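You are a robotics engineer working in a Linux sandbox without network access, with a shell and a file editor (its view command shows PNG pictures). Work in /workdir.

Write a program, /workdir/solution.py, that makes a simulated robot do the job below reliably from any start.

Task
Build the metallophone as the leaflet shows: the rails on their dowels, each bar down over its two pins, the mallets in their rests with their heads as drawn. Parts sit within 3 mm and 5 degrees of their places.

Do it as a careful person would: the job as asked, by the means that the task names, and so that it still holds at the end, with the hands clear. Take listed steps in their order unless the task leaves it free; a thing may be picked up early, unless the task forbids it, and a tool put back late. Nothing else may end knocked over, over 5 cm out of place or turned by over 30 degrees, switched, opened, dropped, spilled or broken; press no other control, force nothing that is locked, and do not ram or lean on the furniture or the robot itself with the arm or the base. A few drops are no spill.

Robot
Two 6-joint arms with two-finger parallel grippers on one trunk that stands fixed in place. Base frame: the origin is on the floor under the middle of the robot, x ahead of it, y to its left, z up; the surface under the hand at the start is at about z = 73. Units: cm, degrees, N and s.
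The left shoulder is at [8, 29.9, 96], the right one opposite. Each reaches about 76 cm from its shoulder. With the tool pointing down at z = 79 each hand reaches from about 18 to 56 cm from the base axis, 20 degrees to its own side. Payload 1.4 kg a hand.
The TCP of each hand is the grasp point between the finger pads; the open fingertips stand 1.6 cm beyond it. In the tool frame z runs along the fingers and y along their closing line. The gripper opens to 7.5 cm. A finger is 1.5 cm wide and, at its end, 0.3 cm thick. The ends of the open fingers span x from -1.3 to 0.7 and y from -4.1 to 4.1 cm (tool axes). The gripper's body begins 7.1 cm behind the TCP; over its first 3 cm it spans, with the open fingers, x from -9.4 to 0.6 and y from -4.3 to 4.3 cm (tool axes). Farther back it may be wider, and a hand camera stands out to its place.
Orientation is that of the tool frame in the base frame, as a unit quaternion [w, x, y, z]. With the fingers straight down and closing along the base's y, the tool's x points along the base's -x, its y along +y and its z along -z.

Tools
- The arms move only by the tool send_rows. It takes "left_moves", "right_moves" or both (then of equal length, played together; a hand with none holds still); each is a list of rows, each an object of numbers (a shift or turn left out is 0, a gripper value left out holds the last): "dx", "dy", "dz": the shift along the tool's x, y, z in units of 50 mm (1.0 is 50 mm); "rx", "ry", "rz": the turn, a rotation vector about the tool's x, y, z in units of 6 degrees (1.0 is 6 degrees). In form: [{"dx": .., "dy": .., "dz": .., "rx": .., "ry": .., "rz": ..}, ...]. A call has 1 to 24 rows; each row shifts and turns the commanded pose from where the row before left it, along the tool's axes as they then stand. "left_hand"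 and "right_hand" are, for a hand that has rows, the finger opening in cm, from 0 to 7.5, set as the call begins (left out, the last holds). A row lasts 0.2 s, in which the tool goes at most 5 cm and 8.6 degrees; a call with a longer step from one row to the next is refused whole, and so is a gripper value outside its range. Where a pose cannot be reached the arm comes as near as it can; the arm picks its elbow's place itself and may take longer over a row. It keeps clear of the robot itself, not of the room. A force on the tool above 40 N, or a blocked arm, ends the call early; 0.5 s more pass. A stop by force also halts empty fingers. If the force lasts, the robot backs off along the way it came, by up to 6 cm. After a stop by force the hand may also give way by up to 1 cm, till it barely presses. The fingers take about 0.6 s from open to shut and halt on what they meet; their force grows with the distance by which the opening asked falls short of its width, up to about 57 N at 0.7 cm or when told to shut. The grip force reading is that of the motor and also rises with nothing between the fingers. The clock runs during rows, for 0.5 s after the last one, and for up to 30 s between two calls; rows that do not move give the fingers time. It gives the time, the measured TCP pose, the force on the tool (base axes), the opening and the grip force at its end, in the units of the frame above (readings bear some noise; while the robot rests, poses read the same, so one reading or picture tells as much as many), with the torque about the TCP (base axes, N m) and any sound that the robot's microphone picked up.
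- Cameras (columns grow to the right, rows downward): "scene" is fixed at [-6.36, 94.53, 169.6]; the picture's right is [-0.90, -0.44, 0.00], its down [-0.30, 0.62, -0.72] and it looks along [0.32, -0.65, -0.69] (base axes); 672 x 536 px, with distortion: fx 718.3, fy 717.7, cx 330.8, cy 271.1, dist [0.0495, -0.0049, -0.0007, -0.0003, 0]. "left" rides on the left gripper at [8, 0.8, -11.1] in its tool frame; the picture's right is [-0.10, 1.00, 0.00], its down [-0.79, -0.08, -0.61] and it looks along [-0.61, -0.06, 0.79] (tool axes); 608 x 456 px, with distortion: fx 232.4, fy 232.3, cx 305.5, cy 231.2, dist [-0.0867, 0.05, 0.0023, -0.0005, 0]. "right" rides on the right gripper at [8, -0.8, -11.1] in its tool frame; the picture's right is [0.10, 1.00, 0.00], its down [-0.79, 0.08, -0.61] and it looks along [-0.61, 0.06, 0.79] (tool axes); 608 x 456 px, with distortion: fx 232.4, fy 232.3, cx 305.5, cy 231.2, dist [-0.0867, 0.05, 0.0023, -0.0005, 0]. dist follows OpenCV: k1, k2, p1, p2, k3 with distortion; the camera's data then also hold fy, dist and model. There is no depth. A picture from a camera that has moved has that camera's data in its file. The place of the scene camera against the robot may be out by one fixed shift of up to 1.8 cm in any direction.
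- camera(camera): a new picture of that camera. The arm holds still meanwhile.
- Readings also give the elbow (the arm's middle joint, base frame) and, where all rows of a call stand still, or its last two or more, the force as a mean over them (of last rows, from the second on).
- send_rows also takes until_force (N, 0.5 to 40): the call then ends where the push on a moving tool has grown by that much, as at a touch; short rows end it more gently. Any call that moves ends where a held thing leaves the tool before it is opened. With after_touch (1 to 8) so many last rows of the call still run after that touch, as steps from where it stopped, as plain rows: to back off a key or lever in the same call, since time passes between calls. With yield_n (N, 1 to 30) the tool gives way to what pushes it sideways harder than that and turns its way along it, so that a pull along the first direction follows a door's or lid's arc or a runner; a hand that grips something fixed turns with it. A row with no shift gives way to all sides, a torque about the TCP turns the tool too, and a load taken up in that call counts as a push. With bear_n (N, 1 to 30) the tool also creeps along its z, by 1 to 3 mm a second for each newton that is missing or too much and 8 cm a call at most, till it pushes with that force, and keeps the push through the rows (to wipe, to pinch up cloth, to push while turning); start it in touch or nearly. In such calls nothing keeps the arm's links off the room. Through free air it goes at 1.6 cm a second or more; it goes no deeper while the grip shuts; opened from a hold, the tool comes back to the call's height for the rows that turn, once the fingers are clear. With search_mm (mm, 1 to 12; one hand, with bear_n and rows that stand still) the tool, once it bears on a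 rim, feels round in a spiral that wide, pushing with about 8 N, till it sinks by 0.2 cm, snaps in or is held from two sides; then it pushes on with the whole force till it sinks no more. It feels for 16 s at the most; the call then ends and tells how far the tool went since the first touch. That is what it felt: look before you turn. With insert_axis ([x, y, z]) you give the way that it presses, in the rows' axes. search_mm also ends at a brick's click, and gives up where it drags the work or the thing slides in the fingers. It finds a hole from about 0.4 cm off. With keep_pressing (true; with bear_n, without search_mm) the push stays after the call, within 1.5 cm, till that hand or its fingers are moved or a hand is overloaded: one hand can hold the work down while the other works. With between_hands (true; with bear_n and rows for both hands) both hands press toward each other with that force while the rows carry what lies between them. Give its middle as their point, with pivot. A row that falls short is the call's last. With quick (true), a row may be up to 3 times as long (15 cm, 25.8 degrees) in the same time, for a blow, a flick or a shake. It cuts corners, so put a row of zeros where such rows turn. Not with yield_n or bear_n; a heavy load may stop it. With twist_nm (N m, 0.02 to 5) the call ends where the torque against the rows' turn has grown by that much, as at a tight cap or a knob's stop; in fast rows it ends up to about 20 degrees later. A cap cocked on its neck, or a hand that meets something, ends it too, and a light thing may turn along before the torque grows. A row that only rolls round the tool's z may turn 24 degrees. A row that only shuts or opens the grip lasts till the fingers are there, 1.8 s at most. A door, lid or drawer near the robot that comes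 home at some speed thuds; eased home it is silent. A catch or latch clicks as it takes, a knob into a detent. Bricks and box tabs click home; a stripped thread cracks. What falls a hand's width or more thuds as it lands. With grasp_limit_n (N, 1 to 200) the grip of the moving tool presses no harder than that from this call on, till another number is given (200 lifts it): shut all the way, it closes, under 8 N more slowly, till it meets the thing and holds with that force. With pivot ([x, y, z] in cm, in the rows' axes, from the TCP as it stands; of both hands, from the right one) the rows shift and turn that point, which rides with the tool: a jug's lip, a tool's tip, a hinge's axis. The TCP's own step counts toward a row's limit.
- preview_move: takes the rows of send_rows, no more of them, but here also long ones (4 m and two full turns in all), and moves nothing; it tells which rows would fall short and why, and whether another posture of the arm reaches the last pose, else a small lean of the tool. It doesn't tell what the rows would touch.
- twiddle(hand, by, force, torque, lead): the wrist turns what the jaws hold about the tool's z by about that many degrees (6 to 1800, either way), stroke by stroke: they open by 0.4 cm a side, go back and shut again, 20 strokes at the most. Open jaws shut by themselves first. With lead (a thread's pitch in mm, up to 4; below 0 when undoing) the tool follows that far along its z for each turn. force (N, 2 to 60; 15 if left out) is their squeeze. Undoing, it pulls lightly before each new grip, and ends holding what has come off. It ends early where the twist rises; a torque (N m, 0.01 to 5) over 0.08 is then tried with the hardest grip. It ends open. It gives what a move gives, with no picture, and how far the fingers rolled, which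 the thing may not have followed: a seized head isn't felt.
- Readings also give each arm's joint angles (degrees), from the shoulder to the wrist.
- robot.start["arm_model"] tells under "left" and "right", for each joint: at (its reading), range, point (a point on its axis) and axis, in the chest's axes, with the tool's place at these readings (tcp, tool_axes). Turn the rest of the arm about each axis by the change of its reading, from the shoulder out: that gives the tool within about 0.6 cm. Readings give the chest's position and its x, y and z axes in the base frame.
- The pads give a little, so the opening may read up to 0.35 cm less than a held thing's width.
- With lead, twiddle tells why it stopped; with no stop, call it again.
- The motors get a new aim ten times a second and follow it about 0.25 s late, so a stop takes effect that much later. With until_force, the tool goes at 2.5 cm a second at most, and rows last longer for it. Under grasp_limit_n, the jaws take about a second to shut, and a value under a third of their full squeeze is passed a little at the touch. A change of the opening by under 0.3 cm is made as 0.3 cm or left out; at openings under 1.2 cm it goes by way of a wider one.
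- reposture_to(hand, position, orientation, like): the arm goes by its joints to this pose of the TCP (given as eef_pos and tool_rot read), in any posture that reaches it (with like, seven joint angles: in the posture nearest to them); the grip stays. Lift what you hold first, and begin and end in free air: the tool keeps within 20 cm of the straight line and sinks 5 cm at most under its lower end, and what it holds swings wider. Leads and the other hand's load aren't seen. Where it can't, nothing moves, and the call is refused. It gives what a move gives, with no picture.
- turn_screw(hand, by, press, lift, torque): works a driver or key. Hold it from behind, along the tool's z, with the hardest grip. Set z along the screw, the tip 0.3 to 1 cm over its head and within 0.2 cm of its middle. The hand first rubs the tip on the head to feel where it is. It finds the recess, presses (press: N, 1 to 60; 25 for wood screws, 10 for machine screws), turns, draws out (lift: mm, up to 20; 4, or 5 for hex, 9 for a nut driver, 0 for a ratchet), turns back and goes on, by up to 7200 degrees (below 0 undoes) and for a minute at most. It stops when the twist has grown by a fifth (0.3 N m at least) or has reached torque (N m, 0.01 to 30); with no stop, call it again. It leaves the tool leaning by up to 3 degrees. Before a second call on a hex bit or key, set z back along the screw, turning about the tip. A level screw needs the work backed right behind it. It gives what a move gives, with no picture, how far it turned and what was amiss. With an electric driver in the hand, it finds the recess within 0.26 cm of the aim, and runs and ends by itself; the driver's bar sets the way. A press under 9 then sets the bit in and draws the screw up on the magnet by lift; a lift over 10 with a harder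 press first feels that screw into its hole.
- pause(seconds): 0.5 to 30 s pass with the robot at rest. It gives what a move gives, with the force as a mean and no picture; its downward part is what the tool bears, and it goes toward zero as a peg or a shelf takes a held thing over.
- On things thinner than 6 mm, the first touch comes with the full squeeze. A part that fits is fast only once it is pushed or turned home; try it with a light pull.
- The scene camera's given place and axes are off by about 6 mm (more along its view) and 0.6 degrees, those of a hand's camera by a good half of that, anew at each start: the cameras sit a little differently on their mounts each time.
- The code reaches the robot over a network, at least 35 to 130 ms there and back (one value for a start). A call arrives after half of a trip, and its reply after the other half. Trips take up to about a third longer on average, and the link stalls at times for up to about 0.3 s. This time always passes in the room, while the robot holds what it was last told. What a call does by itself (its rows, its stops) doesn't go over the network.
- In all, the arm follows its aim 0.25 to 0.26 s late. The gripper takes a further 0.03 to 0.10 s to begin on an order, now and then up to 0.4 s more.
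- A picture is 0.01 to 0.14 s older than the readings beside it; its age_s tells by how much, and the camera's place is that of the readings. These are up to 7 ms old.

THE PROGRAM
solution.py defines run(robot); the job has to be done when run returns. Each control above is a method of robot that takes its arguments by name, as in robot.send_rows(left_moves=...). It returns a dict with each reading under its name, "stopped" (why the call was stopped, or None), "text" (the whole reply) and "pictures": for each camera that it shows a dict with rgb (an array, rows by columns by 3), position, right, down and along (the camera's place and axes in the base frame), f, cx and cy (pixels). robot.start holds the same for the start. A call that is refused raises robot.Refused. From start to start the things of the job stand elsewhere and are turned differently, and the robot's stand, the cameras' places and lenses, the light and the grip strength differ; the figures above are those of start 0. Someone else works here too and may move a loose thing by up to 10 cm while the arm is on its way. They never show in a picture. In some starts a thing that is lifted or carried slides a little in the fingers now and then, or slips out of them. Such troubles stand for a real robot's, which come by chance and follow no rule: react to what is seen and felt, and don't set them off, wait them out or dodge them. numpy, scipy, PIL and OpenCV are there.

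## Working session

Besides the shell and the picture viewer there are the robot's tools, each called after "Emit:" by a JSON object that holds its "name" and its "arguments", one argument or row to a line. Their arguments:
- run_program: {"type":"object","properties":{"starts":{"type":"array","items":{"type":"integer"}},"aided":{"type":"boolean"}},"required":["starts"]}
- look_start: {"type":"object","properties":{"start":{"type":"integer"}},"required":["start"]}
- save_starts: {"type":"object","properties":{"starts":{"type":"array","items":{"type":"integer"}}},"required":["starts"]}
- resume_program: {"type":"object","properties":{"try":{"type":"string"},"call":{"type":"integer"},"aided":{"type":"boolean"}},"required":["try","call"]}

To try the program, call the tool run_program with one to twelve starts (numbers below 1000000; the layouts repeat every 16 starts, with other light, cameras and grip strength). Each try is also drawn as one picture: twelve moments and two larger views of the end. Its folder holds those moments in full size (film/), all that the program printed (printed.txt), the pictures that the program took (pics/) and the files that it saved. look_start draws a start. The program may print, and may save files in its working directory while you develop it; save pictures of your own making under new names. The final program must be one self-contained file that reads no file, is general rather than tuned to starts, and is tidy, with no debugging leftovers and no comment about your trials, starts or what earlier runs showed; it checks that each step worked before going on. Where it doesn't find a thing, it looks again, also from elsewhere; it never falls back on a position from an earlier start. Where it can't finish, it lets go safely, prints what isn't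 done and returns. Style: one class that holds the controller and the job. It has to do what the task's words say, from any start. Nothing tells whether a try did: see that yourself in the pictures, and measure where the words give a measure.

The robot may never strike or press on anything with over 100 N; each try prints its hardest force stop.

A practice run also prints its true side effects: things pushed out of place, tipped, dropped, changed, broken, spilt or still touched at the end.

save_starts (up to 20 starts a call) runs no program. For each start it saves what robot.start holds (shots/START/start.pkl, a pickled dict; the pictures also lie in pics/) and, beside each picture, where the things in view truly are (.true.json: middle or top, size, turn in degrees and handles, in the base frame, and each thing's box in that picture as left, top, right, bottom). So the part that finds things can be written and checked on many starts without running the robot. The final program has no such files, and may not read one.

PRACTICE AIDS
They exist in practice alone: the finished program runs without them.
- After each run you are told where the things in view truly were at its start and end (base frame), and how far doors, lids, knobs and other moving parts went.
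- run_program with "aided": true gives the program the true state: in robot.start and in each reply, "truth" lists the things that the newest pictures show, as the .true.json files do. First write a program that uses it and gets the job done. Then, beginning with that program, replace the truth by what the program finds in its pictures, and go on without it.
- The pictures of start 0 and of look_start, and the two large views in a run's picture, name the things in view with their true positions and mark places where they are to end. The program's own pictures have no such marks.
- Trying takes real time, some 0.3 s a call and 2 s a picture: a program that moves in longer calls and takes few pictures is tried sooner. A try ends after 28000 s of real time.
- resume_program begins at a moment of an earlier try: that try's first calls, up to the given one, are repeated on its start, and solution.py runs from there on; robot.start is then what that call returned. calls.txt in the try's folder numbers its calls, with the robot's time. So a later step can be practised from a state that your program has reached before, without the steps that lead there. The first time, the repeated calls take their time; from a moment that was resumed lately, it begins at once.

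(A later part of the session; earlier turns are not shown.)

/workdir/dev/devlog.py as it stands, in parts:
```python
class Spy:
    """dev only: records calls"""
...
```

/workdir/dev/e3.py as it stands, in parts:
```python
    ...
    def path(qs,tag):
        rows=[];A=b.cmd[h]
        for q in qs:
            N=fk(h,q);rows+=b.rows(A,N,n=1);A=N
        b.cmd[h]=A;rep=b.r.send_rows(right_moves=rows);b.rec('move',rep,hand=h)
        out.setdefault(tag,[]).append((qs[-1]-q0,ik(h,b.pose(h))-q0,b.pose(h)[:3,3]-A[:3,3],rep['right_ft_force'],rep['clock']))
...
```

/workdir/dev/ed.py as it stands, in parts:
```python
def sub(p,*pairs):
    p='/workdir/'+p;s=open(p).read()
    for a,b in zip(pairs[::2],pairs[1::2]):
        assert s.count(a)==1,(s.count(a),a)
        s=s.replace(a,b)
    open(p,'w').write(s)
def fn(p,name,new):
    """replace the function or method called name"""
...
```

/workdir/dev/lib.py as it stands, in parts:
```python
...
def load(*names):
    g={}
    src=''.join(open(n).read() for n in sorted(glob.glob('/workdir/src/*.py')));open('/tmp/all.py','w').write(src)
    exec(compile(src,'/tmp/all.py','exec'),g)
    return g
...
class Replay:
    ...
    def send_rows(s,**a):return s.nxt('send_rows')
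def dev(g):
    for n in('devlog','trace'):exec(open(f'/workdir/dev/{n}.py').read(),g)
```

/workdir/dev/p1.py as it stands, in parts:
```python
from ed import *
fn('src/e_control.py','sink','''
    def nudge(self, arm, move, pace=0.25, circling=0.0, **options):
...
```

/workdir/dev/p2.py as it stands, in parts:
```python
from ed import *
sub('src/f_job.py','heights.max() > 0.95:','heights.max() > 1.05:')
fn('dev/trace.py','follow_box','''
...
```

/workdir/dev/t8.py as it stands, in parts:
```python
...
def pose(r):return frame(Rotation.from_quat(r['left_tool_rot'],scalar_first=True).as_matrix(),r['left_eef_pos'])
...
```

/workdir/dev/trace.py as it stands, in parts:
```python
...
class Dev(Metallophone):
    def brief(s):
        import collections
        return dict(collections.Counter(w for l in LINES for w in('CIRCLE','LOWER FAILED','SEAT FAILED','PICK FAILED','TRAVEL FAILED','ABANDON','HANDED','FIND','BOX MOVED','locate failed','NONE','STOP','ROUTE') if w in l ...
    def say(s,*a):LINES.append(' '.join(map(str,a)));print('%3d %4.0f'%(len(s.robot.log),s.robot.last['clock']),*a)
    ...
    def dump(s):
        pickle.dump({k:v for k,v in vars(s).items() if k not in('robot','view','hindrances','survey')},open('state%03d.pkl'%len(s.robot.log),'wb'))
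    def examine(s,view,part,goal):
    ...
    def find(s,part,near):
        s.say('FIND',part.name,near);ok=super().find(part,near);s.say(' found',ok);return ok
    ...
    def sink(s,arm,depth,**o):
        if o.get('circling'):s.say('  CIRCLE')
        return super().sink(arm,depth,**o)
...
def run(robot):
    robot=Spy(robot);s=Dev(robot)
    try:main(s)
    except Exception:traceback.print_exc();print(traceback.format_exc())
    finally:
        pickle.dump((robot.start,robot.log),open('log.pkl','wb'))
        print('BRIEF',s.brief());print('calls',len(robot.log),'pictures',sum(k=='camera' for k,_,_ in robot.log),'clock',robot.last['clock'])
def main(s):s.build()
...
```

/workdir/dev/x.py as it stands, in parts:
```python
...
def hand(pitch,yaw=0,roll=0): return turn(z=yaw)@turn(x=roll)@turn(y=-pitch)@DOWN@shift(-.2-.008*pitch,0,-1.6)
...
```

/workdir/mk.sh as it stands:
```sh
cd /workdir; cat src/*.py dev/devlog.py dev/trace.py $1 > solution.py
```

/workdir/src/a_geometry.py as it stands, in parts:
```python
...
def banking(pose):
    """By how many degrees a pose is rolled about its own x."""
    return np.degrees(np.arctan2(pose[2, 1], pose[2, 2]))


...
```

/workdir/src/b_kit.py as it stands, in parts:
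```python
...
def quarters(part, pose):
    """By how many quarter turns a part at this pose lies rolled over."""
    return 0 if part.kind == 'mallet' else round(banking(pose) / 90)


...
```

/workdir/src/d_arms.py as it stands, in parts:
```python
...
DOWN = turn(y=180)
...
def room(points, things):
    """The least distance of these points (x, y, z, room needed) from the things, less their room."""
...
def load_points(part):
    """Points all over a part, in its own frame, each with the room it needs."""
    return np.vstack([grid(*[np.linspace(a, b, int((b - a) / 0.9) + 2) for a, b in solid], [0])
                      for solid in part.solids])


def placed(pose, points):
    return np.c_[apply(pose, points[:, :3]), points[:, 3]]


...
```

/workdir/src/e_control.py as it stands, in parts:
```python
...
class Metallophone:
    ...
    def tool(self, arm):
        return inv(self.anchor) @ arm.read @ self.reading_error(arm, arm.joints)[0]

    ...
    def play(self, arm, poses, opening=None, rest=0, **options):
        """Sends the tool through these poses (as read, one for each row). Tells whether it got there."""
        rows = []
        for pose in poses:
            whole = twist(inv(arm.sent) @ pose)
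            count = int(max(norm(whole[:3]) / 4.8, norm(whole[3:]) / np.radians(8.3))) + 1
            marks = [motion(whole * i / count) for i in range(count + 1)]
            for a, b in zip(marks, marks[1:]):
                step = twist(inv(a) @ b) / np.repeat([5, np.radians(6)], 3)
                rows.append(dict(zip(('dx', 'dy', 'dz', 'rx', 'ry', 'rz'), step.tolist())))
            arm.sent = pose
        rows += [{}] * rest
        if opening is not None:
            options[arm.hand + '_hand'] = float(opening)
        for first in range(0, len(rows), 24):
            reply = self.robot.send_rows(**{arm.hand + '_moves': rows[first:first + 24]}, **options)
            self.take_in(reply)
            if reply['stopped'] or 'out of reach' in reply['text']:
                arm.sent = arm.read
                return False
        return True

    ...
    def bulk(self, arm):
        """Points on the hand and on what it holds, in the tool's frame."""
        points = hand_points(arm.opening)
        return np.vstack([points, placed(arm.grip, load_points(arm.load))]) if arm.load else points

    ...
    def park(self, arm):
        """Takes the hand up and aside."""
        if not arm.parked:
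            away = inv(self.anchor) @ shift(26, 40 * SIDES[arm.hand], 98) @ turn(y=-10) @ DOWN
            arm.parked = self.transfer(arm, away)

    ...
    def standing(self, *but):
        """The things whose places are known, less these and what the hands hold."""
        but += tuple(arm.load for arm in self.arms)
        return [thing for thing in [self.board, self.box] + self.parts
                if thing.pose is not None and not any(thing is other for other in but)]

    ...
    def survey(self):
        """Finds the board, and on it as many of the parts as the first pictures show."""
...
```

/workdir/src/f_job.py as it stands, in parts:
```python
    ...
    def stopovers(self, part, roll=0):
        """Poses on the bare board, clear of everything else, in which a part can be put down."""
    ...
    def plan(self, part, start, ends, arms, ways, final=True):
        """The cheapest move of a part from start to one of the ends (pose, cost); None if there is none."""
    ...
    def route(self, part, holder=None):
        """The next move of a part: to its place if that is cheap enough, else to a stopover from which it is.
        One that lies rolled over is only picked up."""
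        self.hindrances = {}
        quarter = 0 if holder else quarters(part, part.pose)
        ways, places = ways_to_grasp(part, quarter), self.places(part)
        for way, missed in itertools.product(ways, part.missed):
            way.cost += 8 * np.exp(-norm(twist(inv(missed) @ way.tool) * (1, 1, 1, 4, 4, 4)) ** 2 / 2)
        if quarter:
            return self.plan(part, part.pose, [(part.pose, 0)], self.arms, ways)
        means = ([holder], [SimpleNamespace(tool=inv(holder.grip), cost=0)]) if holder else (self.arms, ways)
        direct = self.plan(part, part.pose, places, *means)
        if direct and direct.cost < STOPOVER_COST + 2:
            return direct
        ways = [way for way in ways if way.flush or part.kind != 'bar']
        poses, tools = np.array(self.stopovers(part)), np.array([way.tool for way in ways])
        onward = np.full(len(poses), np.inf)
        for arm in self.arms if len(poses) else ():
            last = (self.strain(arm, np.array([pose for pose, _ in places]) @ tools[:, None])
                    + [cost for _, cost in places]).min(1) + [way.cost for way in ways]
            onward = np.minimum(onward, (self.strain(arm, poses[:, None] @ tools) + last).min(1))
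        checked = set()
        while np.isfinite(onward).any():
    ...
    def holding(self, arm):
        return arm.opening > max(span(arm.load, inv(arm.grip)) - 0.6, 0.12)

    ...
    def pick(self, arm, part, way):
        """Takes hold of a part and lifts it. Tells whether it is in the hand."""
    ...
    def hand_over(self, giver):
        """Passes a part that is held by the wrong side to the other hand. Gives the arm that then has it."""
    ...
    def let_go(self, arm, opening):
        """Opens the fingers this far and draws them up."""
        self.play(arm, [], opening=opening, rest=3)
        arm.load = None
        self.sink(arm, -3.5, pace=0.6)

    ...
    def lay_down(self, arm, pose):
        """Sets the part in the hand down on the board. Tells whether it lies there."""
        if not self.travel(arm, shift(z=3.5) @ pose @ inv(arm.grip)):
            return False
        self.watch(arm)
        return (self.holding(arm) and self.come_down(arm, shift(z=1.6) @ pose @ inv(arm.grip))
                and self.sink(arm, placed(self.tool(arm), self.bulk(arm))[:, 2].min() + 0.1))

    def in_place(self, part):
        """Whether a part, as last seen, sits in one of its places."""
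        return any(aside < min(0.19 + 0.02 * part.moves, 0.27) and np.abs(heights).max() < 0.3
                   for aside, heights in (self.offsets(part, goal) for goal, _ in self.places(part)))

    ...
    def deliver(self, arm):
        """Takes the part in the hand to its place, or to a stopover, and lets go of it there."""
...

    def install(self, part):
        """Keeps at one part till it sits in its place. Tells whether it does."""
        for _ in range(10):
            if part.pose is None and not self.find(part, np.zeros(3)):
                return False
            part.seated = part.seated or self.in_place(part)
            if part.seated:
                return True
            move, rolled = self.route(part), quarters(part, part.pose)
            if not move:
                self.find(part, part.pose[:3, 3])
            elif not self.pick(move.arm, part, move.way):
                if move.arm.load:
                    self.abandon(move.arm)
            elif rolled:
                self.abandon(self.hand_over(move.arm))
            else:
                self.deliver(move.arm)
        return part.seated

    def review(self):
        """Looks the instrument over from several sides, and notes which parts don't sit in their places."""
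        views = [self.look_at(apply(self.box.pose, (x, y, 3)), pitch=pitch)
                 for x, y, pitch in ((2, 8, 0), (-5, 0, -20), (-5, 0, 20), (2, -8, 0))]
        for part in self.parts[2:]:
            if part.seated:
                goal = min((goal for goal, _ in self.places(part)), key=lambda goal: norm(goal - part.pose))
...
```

View /workdir/v/a.png

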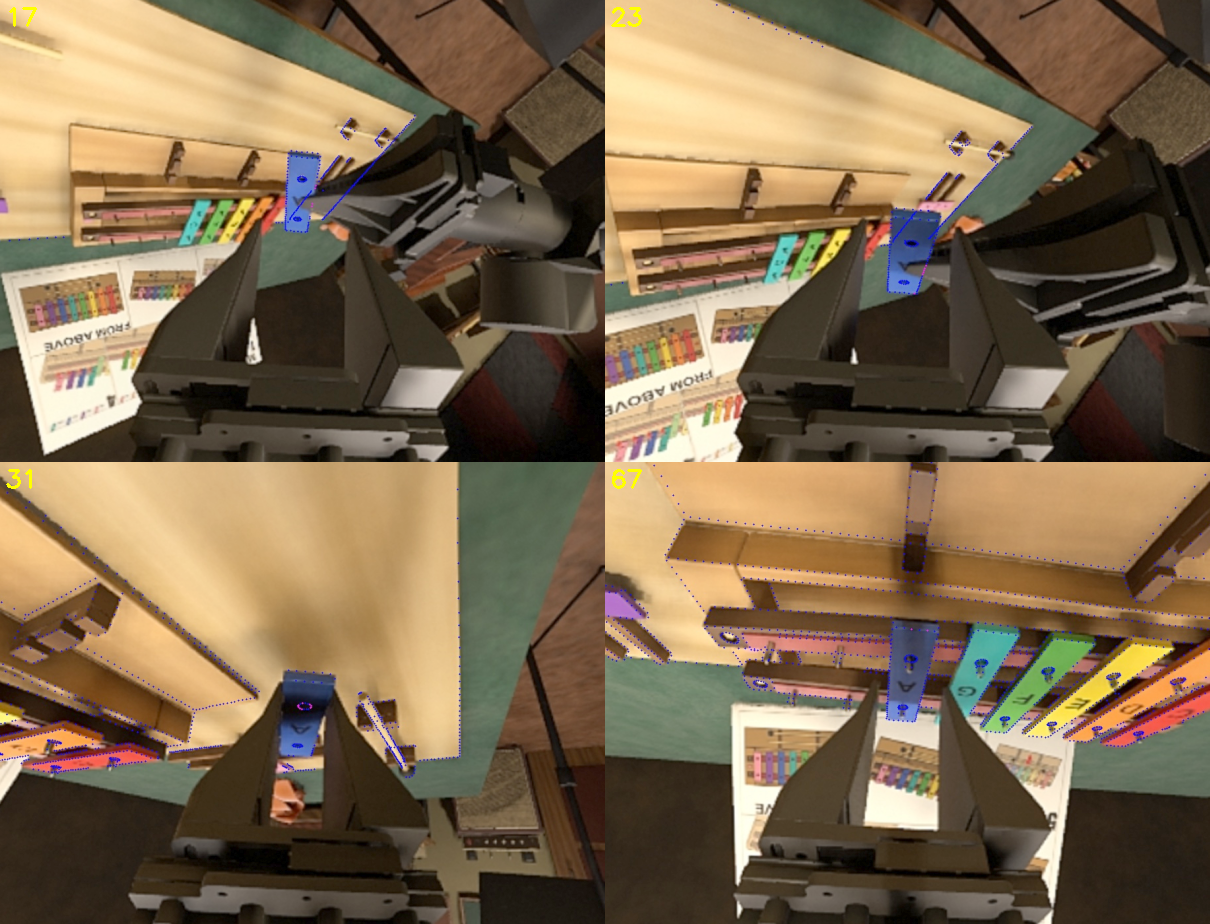

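```bash
cd /workdir/dev && cat > /tmp/p.py <<'EOF'
import sys;sys.path.insert(0,'/workdir/dev')
from ed import *
sub('src/f_job.py',
"""        if quarter:
            return self.plan(part, part.pose, [(part.pose, 0)], self.arms, ways)
""","""        if quarter:
            return self.plan(part, part.pose, [(part.pose, 0)], self.arms, ways)
        loose = [other for other in self.standing(part, self.board, self.box) if not other.seated]
        places = [(pose, cost) for pose, cost in places if room(placed(pose, load_points(part)), loose) > 0.1]
        if not places:
            return None
""")
fn('src/f_job.py','install','''
    def install(self, part):
        """Makes a few attempts to get one part into its place."""
        for _ in range(5):
            if part.seated or part.pose is None and not self.find(part, np.zeros(3)):
                return
            if self.in_place(part):
                part.seated = True
                return
            move, rolled = self.route(part), quarters(part, part.pose)
            if not move:
                self.find(part, part.pose[:3, 3])
            elif not self.pick(move.arm, part, move.way):
                if move.arm.load:
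                    self.abandon(move.arm)
            elif rolled:
                self.abandon(self.hand_over(move.arm))
            else:
                self.deliver(move.arm)

    def complete(self, stage):
        """Goes round these parts till they all sit in their places. Tells whether they do."""
        for _, part in itertools.product(range(4), stage):
            self.install(part)
        return all(part.seated for part in stage)
''')
fn('src/f_job.py','build','''
    def assemble(self):
        """Rails, bars and mallets, in that order; what the review finds amiss is done again."""
        self.rails.sort(key=lambda rail: 99 if rail.pose is None else -rail.pose[0, 3])
        for _ in range(3):
            if not all(self.complete(stage) for stage in (self.rails, self.bars, self.mallets)):
                return
            self.review()
            if all(part.seated for part in self.parts):
                return

    def build(self):
        try:
            if self.survey():
                self.assemble()
            else:
                print('The work board was not found.')
        except (self.robot.Refused, ValueError) as trouble:
            print('The work was broken off:', trouble)
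        for arm in self.arms:
            if arm.load:
                self.put_down(arm)
            self.park(arm)
        missing = [part.name for part in self.parts if not part.seated]
        print('Not in place: ' + ', '.join(missing) + '.' if missing else 'The metallophone is built.')
''')
fn('src/f_job.py','abandon','''
    def put_down(self, arm):
        """Frees the hand. A part that is still held is set down on the board first."""
        part = arm.load
        if self.holding(arm):
            poses = self.stopovers(part, 90 * quarters(part, DOWN @ arm.grip))
            ends = [(pose, 0.1 * norm(pose[:3, 3] - part.pose[:3, 3])) for pose in poses]
            self.hindrances, ways = {}, [SimpleNamespace(tool=inv(arm.grip), cost=0)]
            move = ends and self.plan(part, part.pose, ends, [arm], ways, final=False)
            if not (move and self.lay_down(arm, move.end)) and self.holding(arm):
                self.sink(arm, placed(self.tool(arm), self.bulk(arm))[:, 2].min(), until_force=6)
        part.pose = self.tool(arm) @ arm.grip
        self.let_go(arm, part.width + 1.4)

    def abandon(self, arm):
        """Frees the hand, and finds the part again."""
        part = arm.load
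        self.put_down(arm)
        self.find(part, part.pose[:3, 3])
''')
sub('src/e_control.py',"""            reply = self.robot.send_rows(""","""            reply = self.robot.send_rows(""")
EOF
python /tmp/p.py; cat > e22.py <<'EOF'

class Dropper(Dev):
    rng=np.random.default_rng(0);carrying=False;done=()
    def travel(s,arm,tool,opening=None):
        s.carrying=arm.load is not None and not s.handing and not any(arm.load is p for p in s.done) and arm
        ok=super().travel(arm,tool,opening);s.carrying=False;return ok
    def play(s,arm,poses,opening=None,rest=0,**o):
        if s.carrying is arm and len(poses)>6:
            k=int(s.rng.uniform(.1,1)*(len(poses)-1));s.carrying=False;s.done+=(arm.load,)
            if not super().play(arm,poses[:k+1]):return False
            s.say('DROPPING',arm.load.name,(s.tool(arm)@arm.grip)[:3,3],'bank %.0f'%banking(s.tool(arm)@arm.grip))
            super().play(arm,poses[k+1:k+3],opening=arm.opening+.8,rest=2);super().play(arm,[],opening=0,rest=3);return False
        return super().play(arm,poses,opening,rest,**o)
def run(robot):
    robot=Spy(robot);s=Dropper(robot);s.rng=np.random.default_rng(int(1e4*abs(robot.start['left_eef_pos'][0]+robot.start['right_eef_pos'][1])))
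    try:s.build()
    except Exception:print(traceback.format_exc())
    finally:
        pickle.dump((robot.start,robot.log),open('log.pkl','wb'))
        print('\n'*400+'BRIEF',s.brief(),[p.name for p in s.parts if not p.seated])
EOF
cd ..; sed -i "s/if k not in('robot','view','hindrances','survey')}/if k not in('robot','view','hindrances','survey','carrying')}/; s/print('BRIEF',s.brief())/print(' '*1500+'\\\\nBRIEF',s.brief())/" dev/trace.py; grep -n "BRIEF" dev/trace.py; ./mk.sh dev/e22.py
```

```text
112:        print(' '*1500+'\nBRIEF',s.brief());print('calls',len(robot.log),'pictures',sum(k=='camera' for k,_,_ in robot.log),'clock',robot.last['clock'])
```

Emit:
{"name": "run_program", "arguments": {
  "starts": [48,51]
}}

```text
start 48: the program ran to its end; ended at 2524 s after 1103 calls; force stops 2, the hardest at 43 N; side effects: none; picture: runs/023_start48/film.png
truly, at the start (base frame, cm): pin rail middle [28.7, 9.0, 75.3], turned -90.0 degrees; pin rail middle [23.5, 9.0, 75.3], turned -90.0 degrees; tone bar middle [39.4, -19.5, 75.3], turned 0.0 degrees; tone bar middle [44.8, 37.5, 75.3], turned 0.0 degrees; tone bar middle [50.2, -19.5, 75.3], turned 0.0 degrees; tone bar middle [34.0, 37.5, 75.3], turned 0.0 degrees; tone bar middle [34.0, -19.5, 75.3], turned 0.0 degrees; tone bar middle [50.2, 37.5, 75.3], turned 0.0 degrees; tone bar middle [44.8, -19.5, 75.3], turned 0.0 degrees; tone bar middle [39.4, 37.5, 75.3], turned 0.0 degrees; lesson mallet middle [25.4, 37.0, 75.4], turned 90.0 degrees; lesson mallet middle [25.4, -19.0, 75.4], turned -90.0 degrees; metallophone work board middle [36.5, 9.0, 74.4], turned -90.0 degrees; metallophone sound box middle [42.3, 9.0, 76.2], turned -90.0 degrees
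truly, at the end (base frame, cm): pin rail middle [49.0, 9.1, 78.7], turned -92.0 degrees; pin rail middle [42.6, 9.0, 78.7], turned -87.0 degrees; tone bar middle [45.7, 22.4, 79.1], turned -89.0 degrees; tone bar middle [45.7, 18.7, 79.1], turned -90.0 degrees; tone bar middle [45.7, 14.9, 79.1], turned -89.0 degrees; tone bar middle [45.7, 10.9, 79.1], turned -90.0 degrees; tone bar middle [45.7, 7.1, 79.1], turned -90.0 degrees; tone bar middle [45.8, 3.2, 79.1], turned -90.0 degrees; tone bar middle [45.9, -0.5, 79.1], turned -90.0 degrees; tone bar middle [45.8, -4.3, 79.1], turned -90.0 degrees; lesson mallet middle [37.5, 9.1, 76.2], turned 90.0 degrees; lesson mallet middle [27.0, -13.9, 76.2], turned -90.0 degrees; yellow choir t-shirt middle [53.0, -45.4, 76.3], its own corners (two of the hem, then the upper outer ends) [[46.4, -45.7, 73.1], [52.0, -45.9, 73.1], [55.8, -55.3, 73.1], [47.2, -37.6, 73.6]], the middle of its top edge [61.2, -46.0, 73.2], 20% lying open; orange record cloth middle [52.8, 61.3, 75.0], its own corners [[51.5, 60.5, 73.1], [45.5, 54.0, 73.6], [59.5, 55.0, 73.1], [57.0, 68.8, 73.1]], 29% lying open; metallophone work board middle [36.5, 9.0, 74.4], turned -90.0 degrees; metallophone sound box middle [42.6, 9.0, 76.2], turned -89.0 degrees
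1073 2480 ROUTE mallet right final c0 t18/10 l14/24  0s
1076 2484   recheck True cam 0.78/602 d0.04/0.1 box 0.76 2.8,1.6,0.7 0.81 0.80 [ 0.12 -0.08 -1.51 -0.   -9.69  0.42]
1076 2484  PICK FAILED 2.0
1076 2484 ROUTE mallet right final c0 t8/10 l17/24  0s
1079 2488   recheck True cam 0.79/472 d0.03/0.1 box 0.77 2.9,1.6,0.7 0.82 0.80 [ 0.14  0.13  1.51 -0.04  9.69 -0.57]
1079 2488  PICK FAILED 2.0
1079 2488 ROUTE mallet right final c0 t18/10 l14/24  0s
1082 2492   recheck True cam 0.78/611 d0.05/0.1 box 0.76 2.9,1.6,0.7 0.81 0.79 [ 0.12 -0.11 -1.51  0.04 -9.69  0.61]
1082 2492  PICK FAILED 2.0
1082 2492 ROUTE mallet right final c0 t8/10 l17/24  0s
1085 2496   recheck True cam 0.78/468 d0.03/0.1 box 0.77 2.9,1.7,0.7 0.82 0.81 [ 0.14  0.09  1.51 -0.03  9.69 -0.44]
1085 2496  PICK FAILED 2.0
1085 2496 ROUTE mallet right final c0 t18/10 l14/24  0s
1088 2499   recheck True cam 0.78/611 d0.03/0.1 box 0.77 2.9,1.7,0.7 0.80 0.81 [ 0.13 -0.08 -1.51  0.03 -9.69  0.35]
1088 2499  PICK FAILED 2.0
1088 2499 ROUTE mallet right final c0 t8/10 l17/24  0s
1091 2503   recheck True cam 0.78/468 d0.04/0.0 box 0.76 2.9,1.7,0.7 0.82 0.81 [ 0.13  0.07  1.51 -0.02  9.69 -0.33]
1091 2503  PICK FAILED 2.0
1091 2503 ROUTE mallet right final c0 t18/10 l14/24  0s
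1094 2507   recheck True cam 0.78/612 d0.05/0.1 box 0.77 2.9,1.7,0.7 0.81 0.80 [-0.02  0.02  0.01  0.09  0.01 -0.18]
1096 2510   recheck True cam 0.75/481 d0.09/0.1 box 0.72 3.0,1.7,0.7 0.81 0.79 [ 0.15 -0.11 -1.52 -0.07 -9.7   0.64]
1096 2510  PICK FAILED 2.0
1096 2510 ROUTE mallet right final c0 t8/10 l17/24  0s
1099 2514   recheck True cam 0.79/469 d0.03/0.1 box 0.77 3.0,1.7,0.7 0.82 0.80 [ 0.12  0.08  1.51 -0.01  9.69 -0.47]
1099 2514  PICK FAILED 2.0
1099 2514 ROUTE mallet right final c0 t18/10 l14/24  0s
1102 2518   recheck True cam 0.78/596 d0.04/0.1 box 0.76 3.0,1.7,0.7 0.81 0.79 [ 0.11 -0.06 -1.52  0.03 -9.69  0.22]
1102 2518  PICK FAILED 2.0
Not in place: mallet.
















































































































































































































































































































































































































BRIEF {'ROUTE': 78, 'TRAVEL FAILED': 12, 'SEAT FAILED': 10, 'ABANDON': 20, 'FIND': 30, 'CIRCLE': 3, 'STOP': 6, 'HANDED': 8, 'NONE': 7, 'PICK FAILED': 42} ['mallet']

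start 51: the program ran to its end; ended at 1823 s after 730 calls; force stops 0; side effects: none; picture: runs/023_start51/film.png
truly, at the start (base frame, cm): pin rail middle [38.7, 9.0, 75.3], turned -90.0 degrees; pin rail middle [33.5, 9.0, 75.3], turned -90.0 degrees; tone bar middle [49.4, -19.5, 75.3], turned 0.0 degrees; tone bar middle [54.8, 37.5, 75.3], turned 0.0 degrees; tone bar middle [60.2, -19.5, 75.3], turned 0.0 degrees; tone bar middle [44.0, 37.5, 75.3], turned 0.0 degrees; tone bar middle [44.0, -19.5, 75.3], turned 0.0 degrees; tone bar middle [60.2, 37.5, 75.3], turned 0.0 degrees; tone bar middle [54.8, -19.5, 75.3], turned 0.0 degrees; tone bar middle [49.4, 37.5, 75.3], turned 0.0 degrees; lesson mallet middle [35.4, 37.0, 75.4], turned 90.0 degrees; lesson mallet middle [35.4, -19.0, 75.4], turned -90.0 degrees; metallophone work board middle [46.5, 9.0, 74.4], turned -90.0 degrees; workbench lamp switch middle [25.8, -60.2, 63.3], turned to 7.0 degrees (shut -7.0, open 7.0); yellow choir t-shirt middle [63.0, -45.4, 76.3], its own corners (two of the hem, then the upper outer ends) [[56.4, -45.7, 73.1], [62.0, -45.9, 73.1], [65.8, -55.3, 73.1], [57.2, -37.6, 73.6]], the middle of its top edge [71.2, -46.0, 73.2], 20% lying open; metallophone sound box middle [52.3, 9.0, 76.2], turned -90.0 degrees
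truly, at the end (base frame, cm): pin rail middle [58.7, 9.1, 78.7], turned -92.0 degrees; pin rail middle [52.4, 9.1, 78.7], turned -88.0 degrees; tone bar middle [55.6, 22.5, 79.1], turned -90.0 degrees; tone bar middle [55.6, 20.3, 79.1], turned -90.0 degrees; tone bar middle [55.6, 14.8, 79.1], turned -89.0 degrees; tone bar middle [55.6, 10.9, 79.1], turned -88.0 degrees; tone bar middle [55.6, 7.2, 79.1], turned -90.0 degrees; tone bar middle [55.6, 3.4, 79.1], turned -89.0 degrees; tone bar middle [55.6, -0.3, 79.1], turned -90.0 degrees; tone bar middle [55.7, -4.2, 79.1], turned -90.0 degrees; lesson mallet middle [35.4, 37.0, 75.4], turned 90.0 degrees; lesson mallet middle [35.4, -19.0, 75.4], turned -90.0 degrees; workbench lamp switch middle [25.8, -60.2, 63.3], turned to 7.0 degrees (shut -7.0, open 7.0); yellow choir t-shirt middle [63.0, -45.4, 76.3], its own corners (two of the hem, then the upper outer ends) [[56.4, -45.7, 73.1], [62.0, -45.9, 73.1], [65.8, -55.3, 73.1], [57.2, -37.6, 73.6]], the middle of its top edge [71.2, -46.0, 73.2], 20% lying open; metallophone work board middle [46.5, 9.0, 74.4], turned -90.0 degrees
truly, parts that move: workbench lamp switch turns from -7 (shut) to 7 (open) degrees: 7 at the start, 7 to 7 on the way, 7 at the end
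nge bar NONE 1s
706 1729 FIND orange bar [ 9.03 11.32  4.91]
708 1734   spot orange bar [ 9.04 11.31  4.9 ] -0 tilt 1 0.53/0.00 0.54/0.00 0.80 cam 0.71/1229 d0.03/0.1 box 0.70 0.4,-0.0,0.1 bank -0
708 1734  found True
708 1734 ROUTE orange bar NONE 1s
708 1734 FIND orange bar [ 9.04 11.31  4.9 ]
710 1742   spot orange bar [ 9.15 11.29  4.9 ] -0 tilt 1 0.42/0.50 0.53/0.56 0.79 cam 0.74/1295 d0.02/0.1 box 0.71 0.4,-0.0,0.1 bank 0
710 1742  found True
710 1742 ROUTE orange bar NONE 1s
710 1742 FIND orange bar [ 9.15 11.29  4.9 ]
712 1750   spot orange bar [ 9.17 11.3   4.9 ] 0 tilt 1 0.36/0.48 0.37/0.27 0.69 cam 0.66/862 d0.08/0.2 box 0.60 0.3,0.1,0.0 bank -0
712 1750  found True
712 1750 ROUTE orange bar NONE 1s
712 1750 FIND orange bar [ 9.17 11.3   4.9 ]
719 1777   spot orange bar [ 9.08 11.32  4.91] -0 tilt 1 0.56/0.00 0.53/0.00 0.83 cam 0.72/1240 d0.07/0.1 box 0.71 0.3,0.1,0.1 bank -0
719 1777  found True
719 1777 ROUTE orange bar NONE 1s
719 1777 FIND orange bar [ 9.08 11.32  4.91]
723 1792   spot orange bar [ 9.13 11.31  4.9 ] -1 tilt 1 0.52/0.28 0.36/0.02 0.77 cam 0.72/1208 d0.05/0.0 box 0.70 0.3,0.0,0.1 bank -0
723 1792  found True
723 1792 ROUTE orange bar NONE 1s
723 1792 FIND orange bar [ 9.13 11.31  4.9 ]
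725 1798   spot orange bar [ 9.03 11.31  4.9 ] -1 tilt 1 0.33/0.23 0.28/0.04 0.79 cam 0.72/1215 d0.01/0.1 box 0.70 0.3,-0.0,0.0 bank -0
725 1798  found True
725 1798 ROUTE orange bar NONE 1s
725 1798 FIND orange bar [ 9.03 11.31  4.9 ]
727 1806   spot orange bar [ 9.15 11.27  4.9 ] -0 tilt 1 0.33/0.43 0.41/0.47 0.83 cam 0.74/1303 d0.05/0.1 box 0.72 0.3,-0.0,0.1 bank -0
727 1806  found True
727 1806 ROUTE orange bar NONE 1s
727 1806 FIND orange bar [ 9.15 11.27  4.9 ]
729 1814   spot orange bar [ 9.12 11.38  4.97] 0 tilt 16 0.39/0.36 0.56/0.01 0.69 cam 0.66/873 d0.04/0.1 box 0.60 0.3,0.0,0.0 bank 16
729 1814  found True
Not in place: orange bar, mallet, mallet.
















































































































































































































































































































































































































BRIEF {'ROUTE': 51, 'TRAVEL FAILED': 9, 'SEAT FAILED': 7, 'ABANDON': 10, 'FIND': 32, 'locate failed': 6, 'PICK FAILED': 11, 'HANDED': 1, 'STOP': 13, 'NONE': 17} ['orange bar', 'mallet', 'mallet']
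```

```bash
cd /workdir; wc -l src/*.py dev/trace.py dev/devlog.py; cat mk.sh; cat src/a_geometry.py src/b_kit.py
```

```text
   72 src/a_geometry.py
  128 src/b_kit.py
  294 src/c_pictures.py
  218 src/d_arms.py
  457 src/e_control.py
  425 src/f_job.py
  121 dev/trace.py
   20 dev/devlog.py
 1735 total
cd /workdir; cat src/*.py dev/devlog.py dev/trace.py $1 > solution.py
"""Builds the metallophone: rails on the dowels, bars over the pins, mallets in their rests.

Poses are 4 x 4 matrices, lengths are in cm. Things are kept in the frame of the work board
(x away from the robot, y to its left, z = 0 on its top). Each picture of a hand camera is
matched with a model of the kit. That tells where the hand truly is, where the parts lie and
how a part sits in the fingers, and the moves are corrected by it.
"""
import itertools
from types import SimpleNamespace

import cv2
import numpy as np
from numpy.linalg import inv, norm
from scipy.spatial.transform import Rotation


# ---------------------------------------------------------------- geometry

def frame(axes=np.eye(3), origin=(0, 0, 0)):
    pose = np.eye(4)
    pose[:3, :3], pose[:3, 3] = axes, origin
    return pose


def turn(x=0, y=0, z=0):
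    """The turn by a rotation vector in degrees."""
    return frame(cv2.Rodrigues(np.radians([x, y, z]))[0])


def shift(x=0, y=0, z=0):
    return frame(origin=(x, y, z))


def level(x, y, z, yaw=0):
    return shift(x, y, z) @ turn(z=yaw)


def heading(pose):
    return np.degrees(np.arctan2(pose[1, 0], pose[0, 0]))


def banking(pose):
    """By how many degrees a pose is rolled about its own x."""
    return np.degrees(np.arctan2(pose[2, 1], pose[2, 2]))


def apply(pose, points):
    return np.asarray(points) @ pose[:3, :3].T + pose[:3, 3]


def twist(pose):
    """A small motion as six numbers: its shift, and its turn in radians."""
    return np.r_[pose[:3, 3], Rotation.from_matrix(pose[:3, :3]).as_rotvec()]


def motion(six):
    return frame(cv2.Rodrigues(np.array(six[3:], float))[0], six[:3])


def spread(cm, degrees):
    """The covariance of a twist with these standard deviations."""
    return np.diag(np.r_[np.ones(3) * cm, np.ones(3) * np.radians(degrees)] ** 2)


def unit(vectors):
    return vectors / (norm(vectors, axis=-1, keepdims=True) + 1e-12)


def grid(*axes):
    return np.array(list(itertools.product(*axes)), float)


# ---------------------------------------------------------------- the kit

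TABLE, BOARD, WOOD, DARK = (62, 85, 62), (190, 158, 107), (204, 156, 97), (125, 95, 68)
FELT, SHAFT, HEAD = (151, 65, 55), (225, 190, 120), (40, 38, 36)
BAR_COLOURS = dict(red=(218, 73, 57), orange=(239, 133, 42), yellow=(247, 215, 56),
                   green=(110, 180, 90), teal=(65, 178, 166), blue=(67, 100, 181),
                   purple=(155, 92, 172), pink=(253, 164, 182))
PIN_PITCH, PIN_TOP, FELT_TOP, RAIL_TOP, BAR_TOP = 3.854, 2.9, 1.58, 1.36, 0.49
BOX_TOP, RAIL_SEAT, DOWEL_TOP, RACK_TOP, SHAFT_RADIUS = 3.24, 3.37, 4.6, 1.2, 0.29
DOWELS = np.array([[[3.22 + side * 2.49, -15.81], [3.22 + side * 3.87, 15.81]] for side in (1, -1)])
RESTS = ((-5.0, 0, 2.21, 90), (-7.8, 0, 2.21, -90))     # a mallet's middle, and the way that its head points


def make_thing(name, kind, blocks=(), discs=(), rods=(), balls=(), **more):
    """A thing of blocks (x0, x1, y0, y1, z0, z1, colour), discs (middle, radius) on its tops,
    rods (end, end, radius) and balls (middle, radius, colour), with points along its edges."""
    bounds = np.sort(np.array([b[:6] for b in blocks], float).reshape(-1, 3, 2))
    points, along = [np.zeros((0, 3))], [np.zeros((0, 3))]
    for block, axis in itertools.product(bounds, range(3)):
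        length = np.ptp(block[axis])
        count = int(np.clip(length / 0.35, 1, 80))
        stations = list(block)
        stations[axis] = block[axis, 0] + length * (np.arange(count) + 0.5) / count
        points.append(grid(*stations))
        along.append(np.tile(np.eye(3)[axis], (4 * count, 1)))
    solids = list(bounds)
    solids += [np.c_[np.minimum(a, b) - r * (np.equal(a, b)), np.maximum(a, b) + r * np.equal(a, b)]
               for a, b, r in rods]
    solids += [np.c_[np.subtract(c, 0.9 * r), np.add(c, 0.9 * r)] for c, r, _ in balls]
    return SimpleNamespace(name=name, kind=kind, pose=None, bounds=bounds, solids=np.array(solids),
                           colours=np.array([b[6] for b in blocks], float), discs=discs, rods=rods,
                           balls=balls, points=np.vstack(points), along=np.vstack(along),
                           seated=False, merit=0, moves=0, searches=0, missed=[], **more)


def make_board():
    blocks = [(-17, 17, -39, 39, -0.9, 0, BOARD)]
    for side in (1, -1):
        for y in (26.7, 30.3):
            blocks.append((-4.47, 15.77, side * y - 0.37, side * y + 0.37, 0, RACK_TOP, DARK))
        for y in (22.52, 33.55):
            span = (side * y - 0.47, side * y + 0.47)
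            blocks += [(-12.65, -9.55, *span, 0, 1.13, DARK), (-12.65, -11.45, *span, 1.13, 1.85, DARK),
                       (-10.75, -9.55, *span, 1.13, 1.85, DARK)]
    return make_thing('work board', 'board', blocks)


def make_box():
    blocks = [(-9.4, -2.97, -17.5, 17.5, 0, 0.3, WOOD), (-2.97, 9.4, -17.5, 17.5, 0, 0.75, WOOD)]
    blocks += [(x, x + 0.71, -14.38, 14.38, 0.75, BOX_TOP, WOOD) for x in (-2.97, 8.69)]
    for side in (1, -1):
        span = (side * 6 - 0.48, side * 6 + 0.48)
        blocks += [(-2.97, 9.4, side * 14.38, side * 17.5, 0.75, BOX_TOP, WOOD),
                   (-9.17, -2.97, *span, 0.3, 1.92, DARK)]
        blocks += [(*x, *span, 1.92, 2.61, DARK) for x in ((-9.17, -8.29), (-7.32, -5.48), (-4.51, -2.97))]
    return make_thing('sound box', 'box', blocks,
                      discs=[((3.25, y, BOX_TOP), 0.59) for y in (-15.9, 15.9)],
                      rods=[((x, y, BOX_TOP), (x, y, DOWEL_TOP), 0.365) for x, y in DOWELS.reshape(4, 2)])


def make_rail(name):
    pins = (np.arange(8) - 3.5) * PIN_PITCH
    return make_thing(name, 'rail', [(-16.8, 16.8, -0.9, 0.9, 0, RAIL_TOP, DARK),
                                     (-14.8, 14.8, -0.6, 0.6, RAIL_TOP, FELT_TOP, FELT)],
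                      discs=[((x, 0, RAIL_TOP), 0.45) for x in (-15.81, 15.81)],
                      rods=[((x, 0, FELT_TOP), (x, 0, PIN_TOP), 0.17) for x in pins],
                      half=16.8, bearing=15.81, travel=DOWEL_TOP - RAIL_SEAT, width=PIN_PITCH + 0.34, play=0.05,
                      section=(1.8, FELT_TOP), patch=(14.8, 0.6, FELT_TOP, FELT))


def make_bar(index, name):
    half = (13.49 - 0.572 * index) / 2
    return make_thing(name + ' bar', 'bar', [(-half, half, -1.1, 1.1, 0, BAR_TOP, BAR_COLOURS[name])],
                      discs=[((side * 0.554 * half, 0, z), 0.325) for side in (1, -1) for z in (0, BAR_TOP)],
                      half=half, bearing=0.554 * half, travel=PIN_TOP - FELT_TOP, width=2.2, play=0.08,
                      station=(3.5 - index) * PIN_PITCH, letter='CDEFGABC'[index],
                      section=(2.2, BAR_TOP), patch=(half, 1.1, BAR_TOP / 2, BAR_COLOURS[name]))


def make_mallet(name):
    return make_thing(name, 'mallet', rods=[((-10, 0, 0), (8.1, 0, 0), SHAFT_RADIUS)],
                      balls=[((9.05, 0, 0), 0.94, HEAD)], half=10, bearing=6, travel=0.7,
                      width=2 * SHAFT_RADIUS, play=0.08, section=(0, 0))


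def ground(points, things):
    """The height of the highest face of these things, or of the table, under each point."""
    height = np.full(len(points), -0.9)
    for thing in things:
        if len(thing.bounds) and thing.pose[2, 2] > 0.8:
            local = apply(inv(thing.pose), np.c_[points[:, :2], np.full(len(points), thing.pose[2, 3])])
            over = (np.abs(local[:, None, :2] - thing.bounds[:, :2].mean(2))
                    < np.ptp(thing.bounds[:, :2], axis=2) / 2).all(2)
            local[:, 2] = np.where(over, thing.bounds[:, 2, 1], -99).max(1)
            height = np.maximum(height, apply(thing.pose, local)[:, 2])
    return height


def lying(part, x, y, yaw, things, roll=0):
    """The pose in which a part comes to rest on these things, with its middle over (x, y)."""
    stations = np.linspace(0.1 - part.half, part.half - 0.1, int(7 * part.half))
    section = apply(turn(x=roll), grid([0], (-0.5, 0, 0.5), (0, 1)) * (0, *part.section))
    points = apply(level(x, y, 0, yaw), grid(stations, 0.55 * section[:, 1], [0]))
    needed = (ground(points, things).reshape(len(stations), -1) - section[:, 2]).max(1)
    mallet = part.kind == 'mallet'
    if mallet:
        needed += np.sqrt(np.maximum(0.94 ** 2 - (stations - 9.05) ** 2, SHAFT_RADIUS ** 2))
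    slopes = np.linspace(-0.6, 0.6, 241)
    middles = (needed - slopes[:, None] * stations).max(1)
    best = (middles + slopes * 3 * mallet + 0.05 * np.abs(slopes)).argmin()
    return level(x, y, middles[best], yaw) @ turn(y=-np.degrees(np.arctan(slopes[best]))) @ turn(x=roll)


def quarters(part, pose):
    """By how many quarter turns a part at this pose lies rolled over."""
    return 0 if part.kind == 'mallet' else round(banking(pose) / 90)


def bearings(part, pose):
    """The two points at which a part is borne in its place: its holes, or where it meets the rests."""
    return apply(pose, [(part.bearing, 0, 0), (-part.bearing, 0, 0)])


def spanning(start, end):
    """The level pose midway between two points, with its x toward the second."""
    return level(*(start + end) / 2, np.degrees(np.arctan2(end[1] - start[1], end[0] - start[0])))
```

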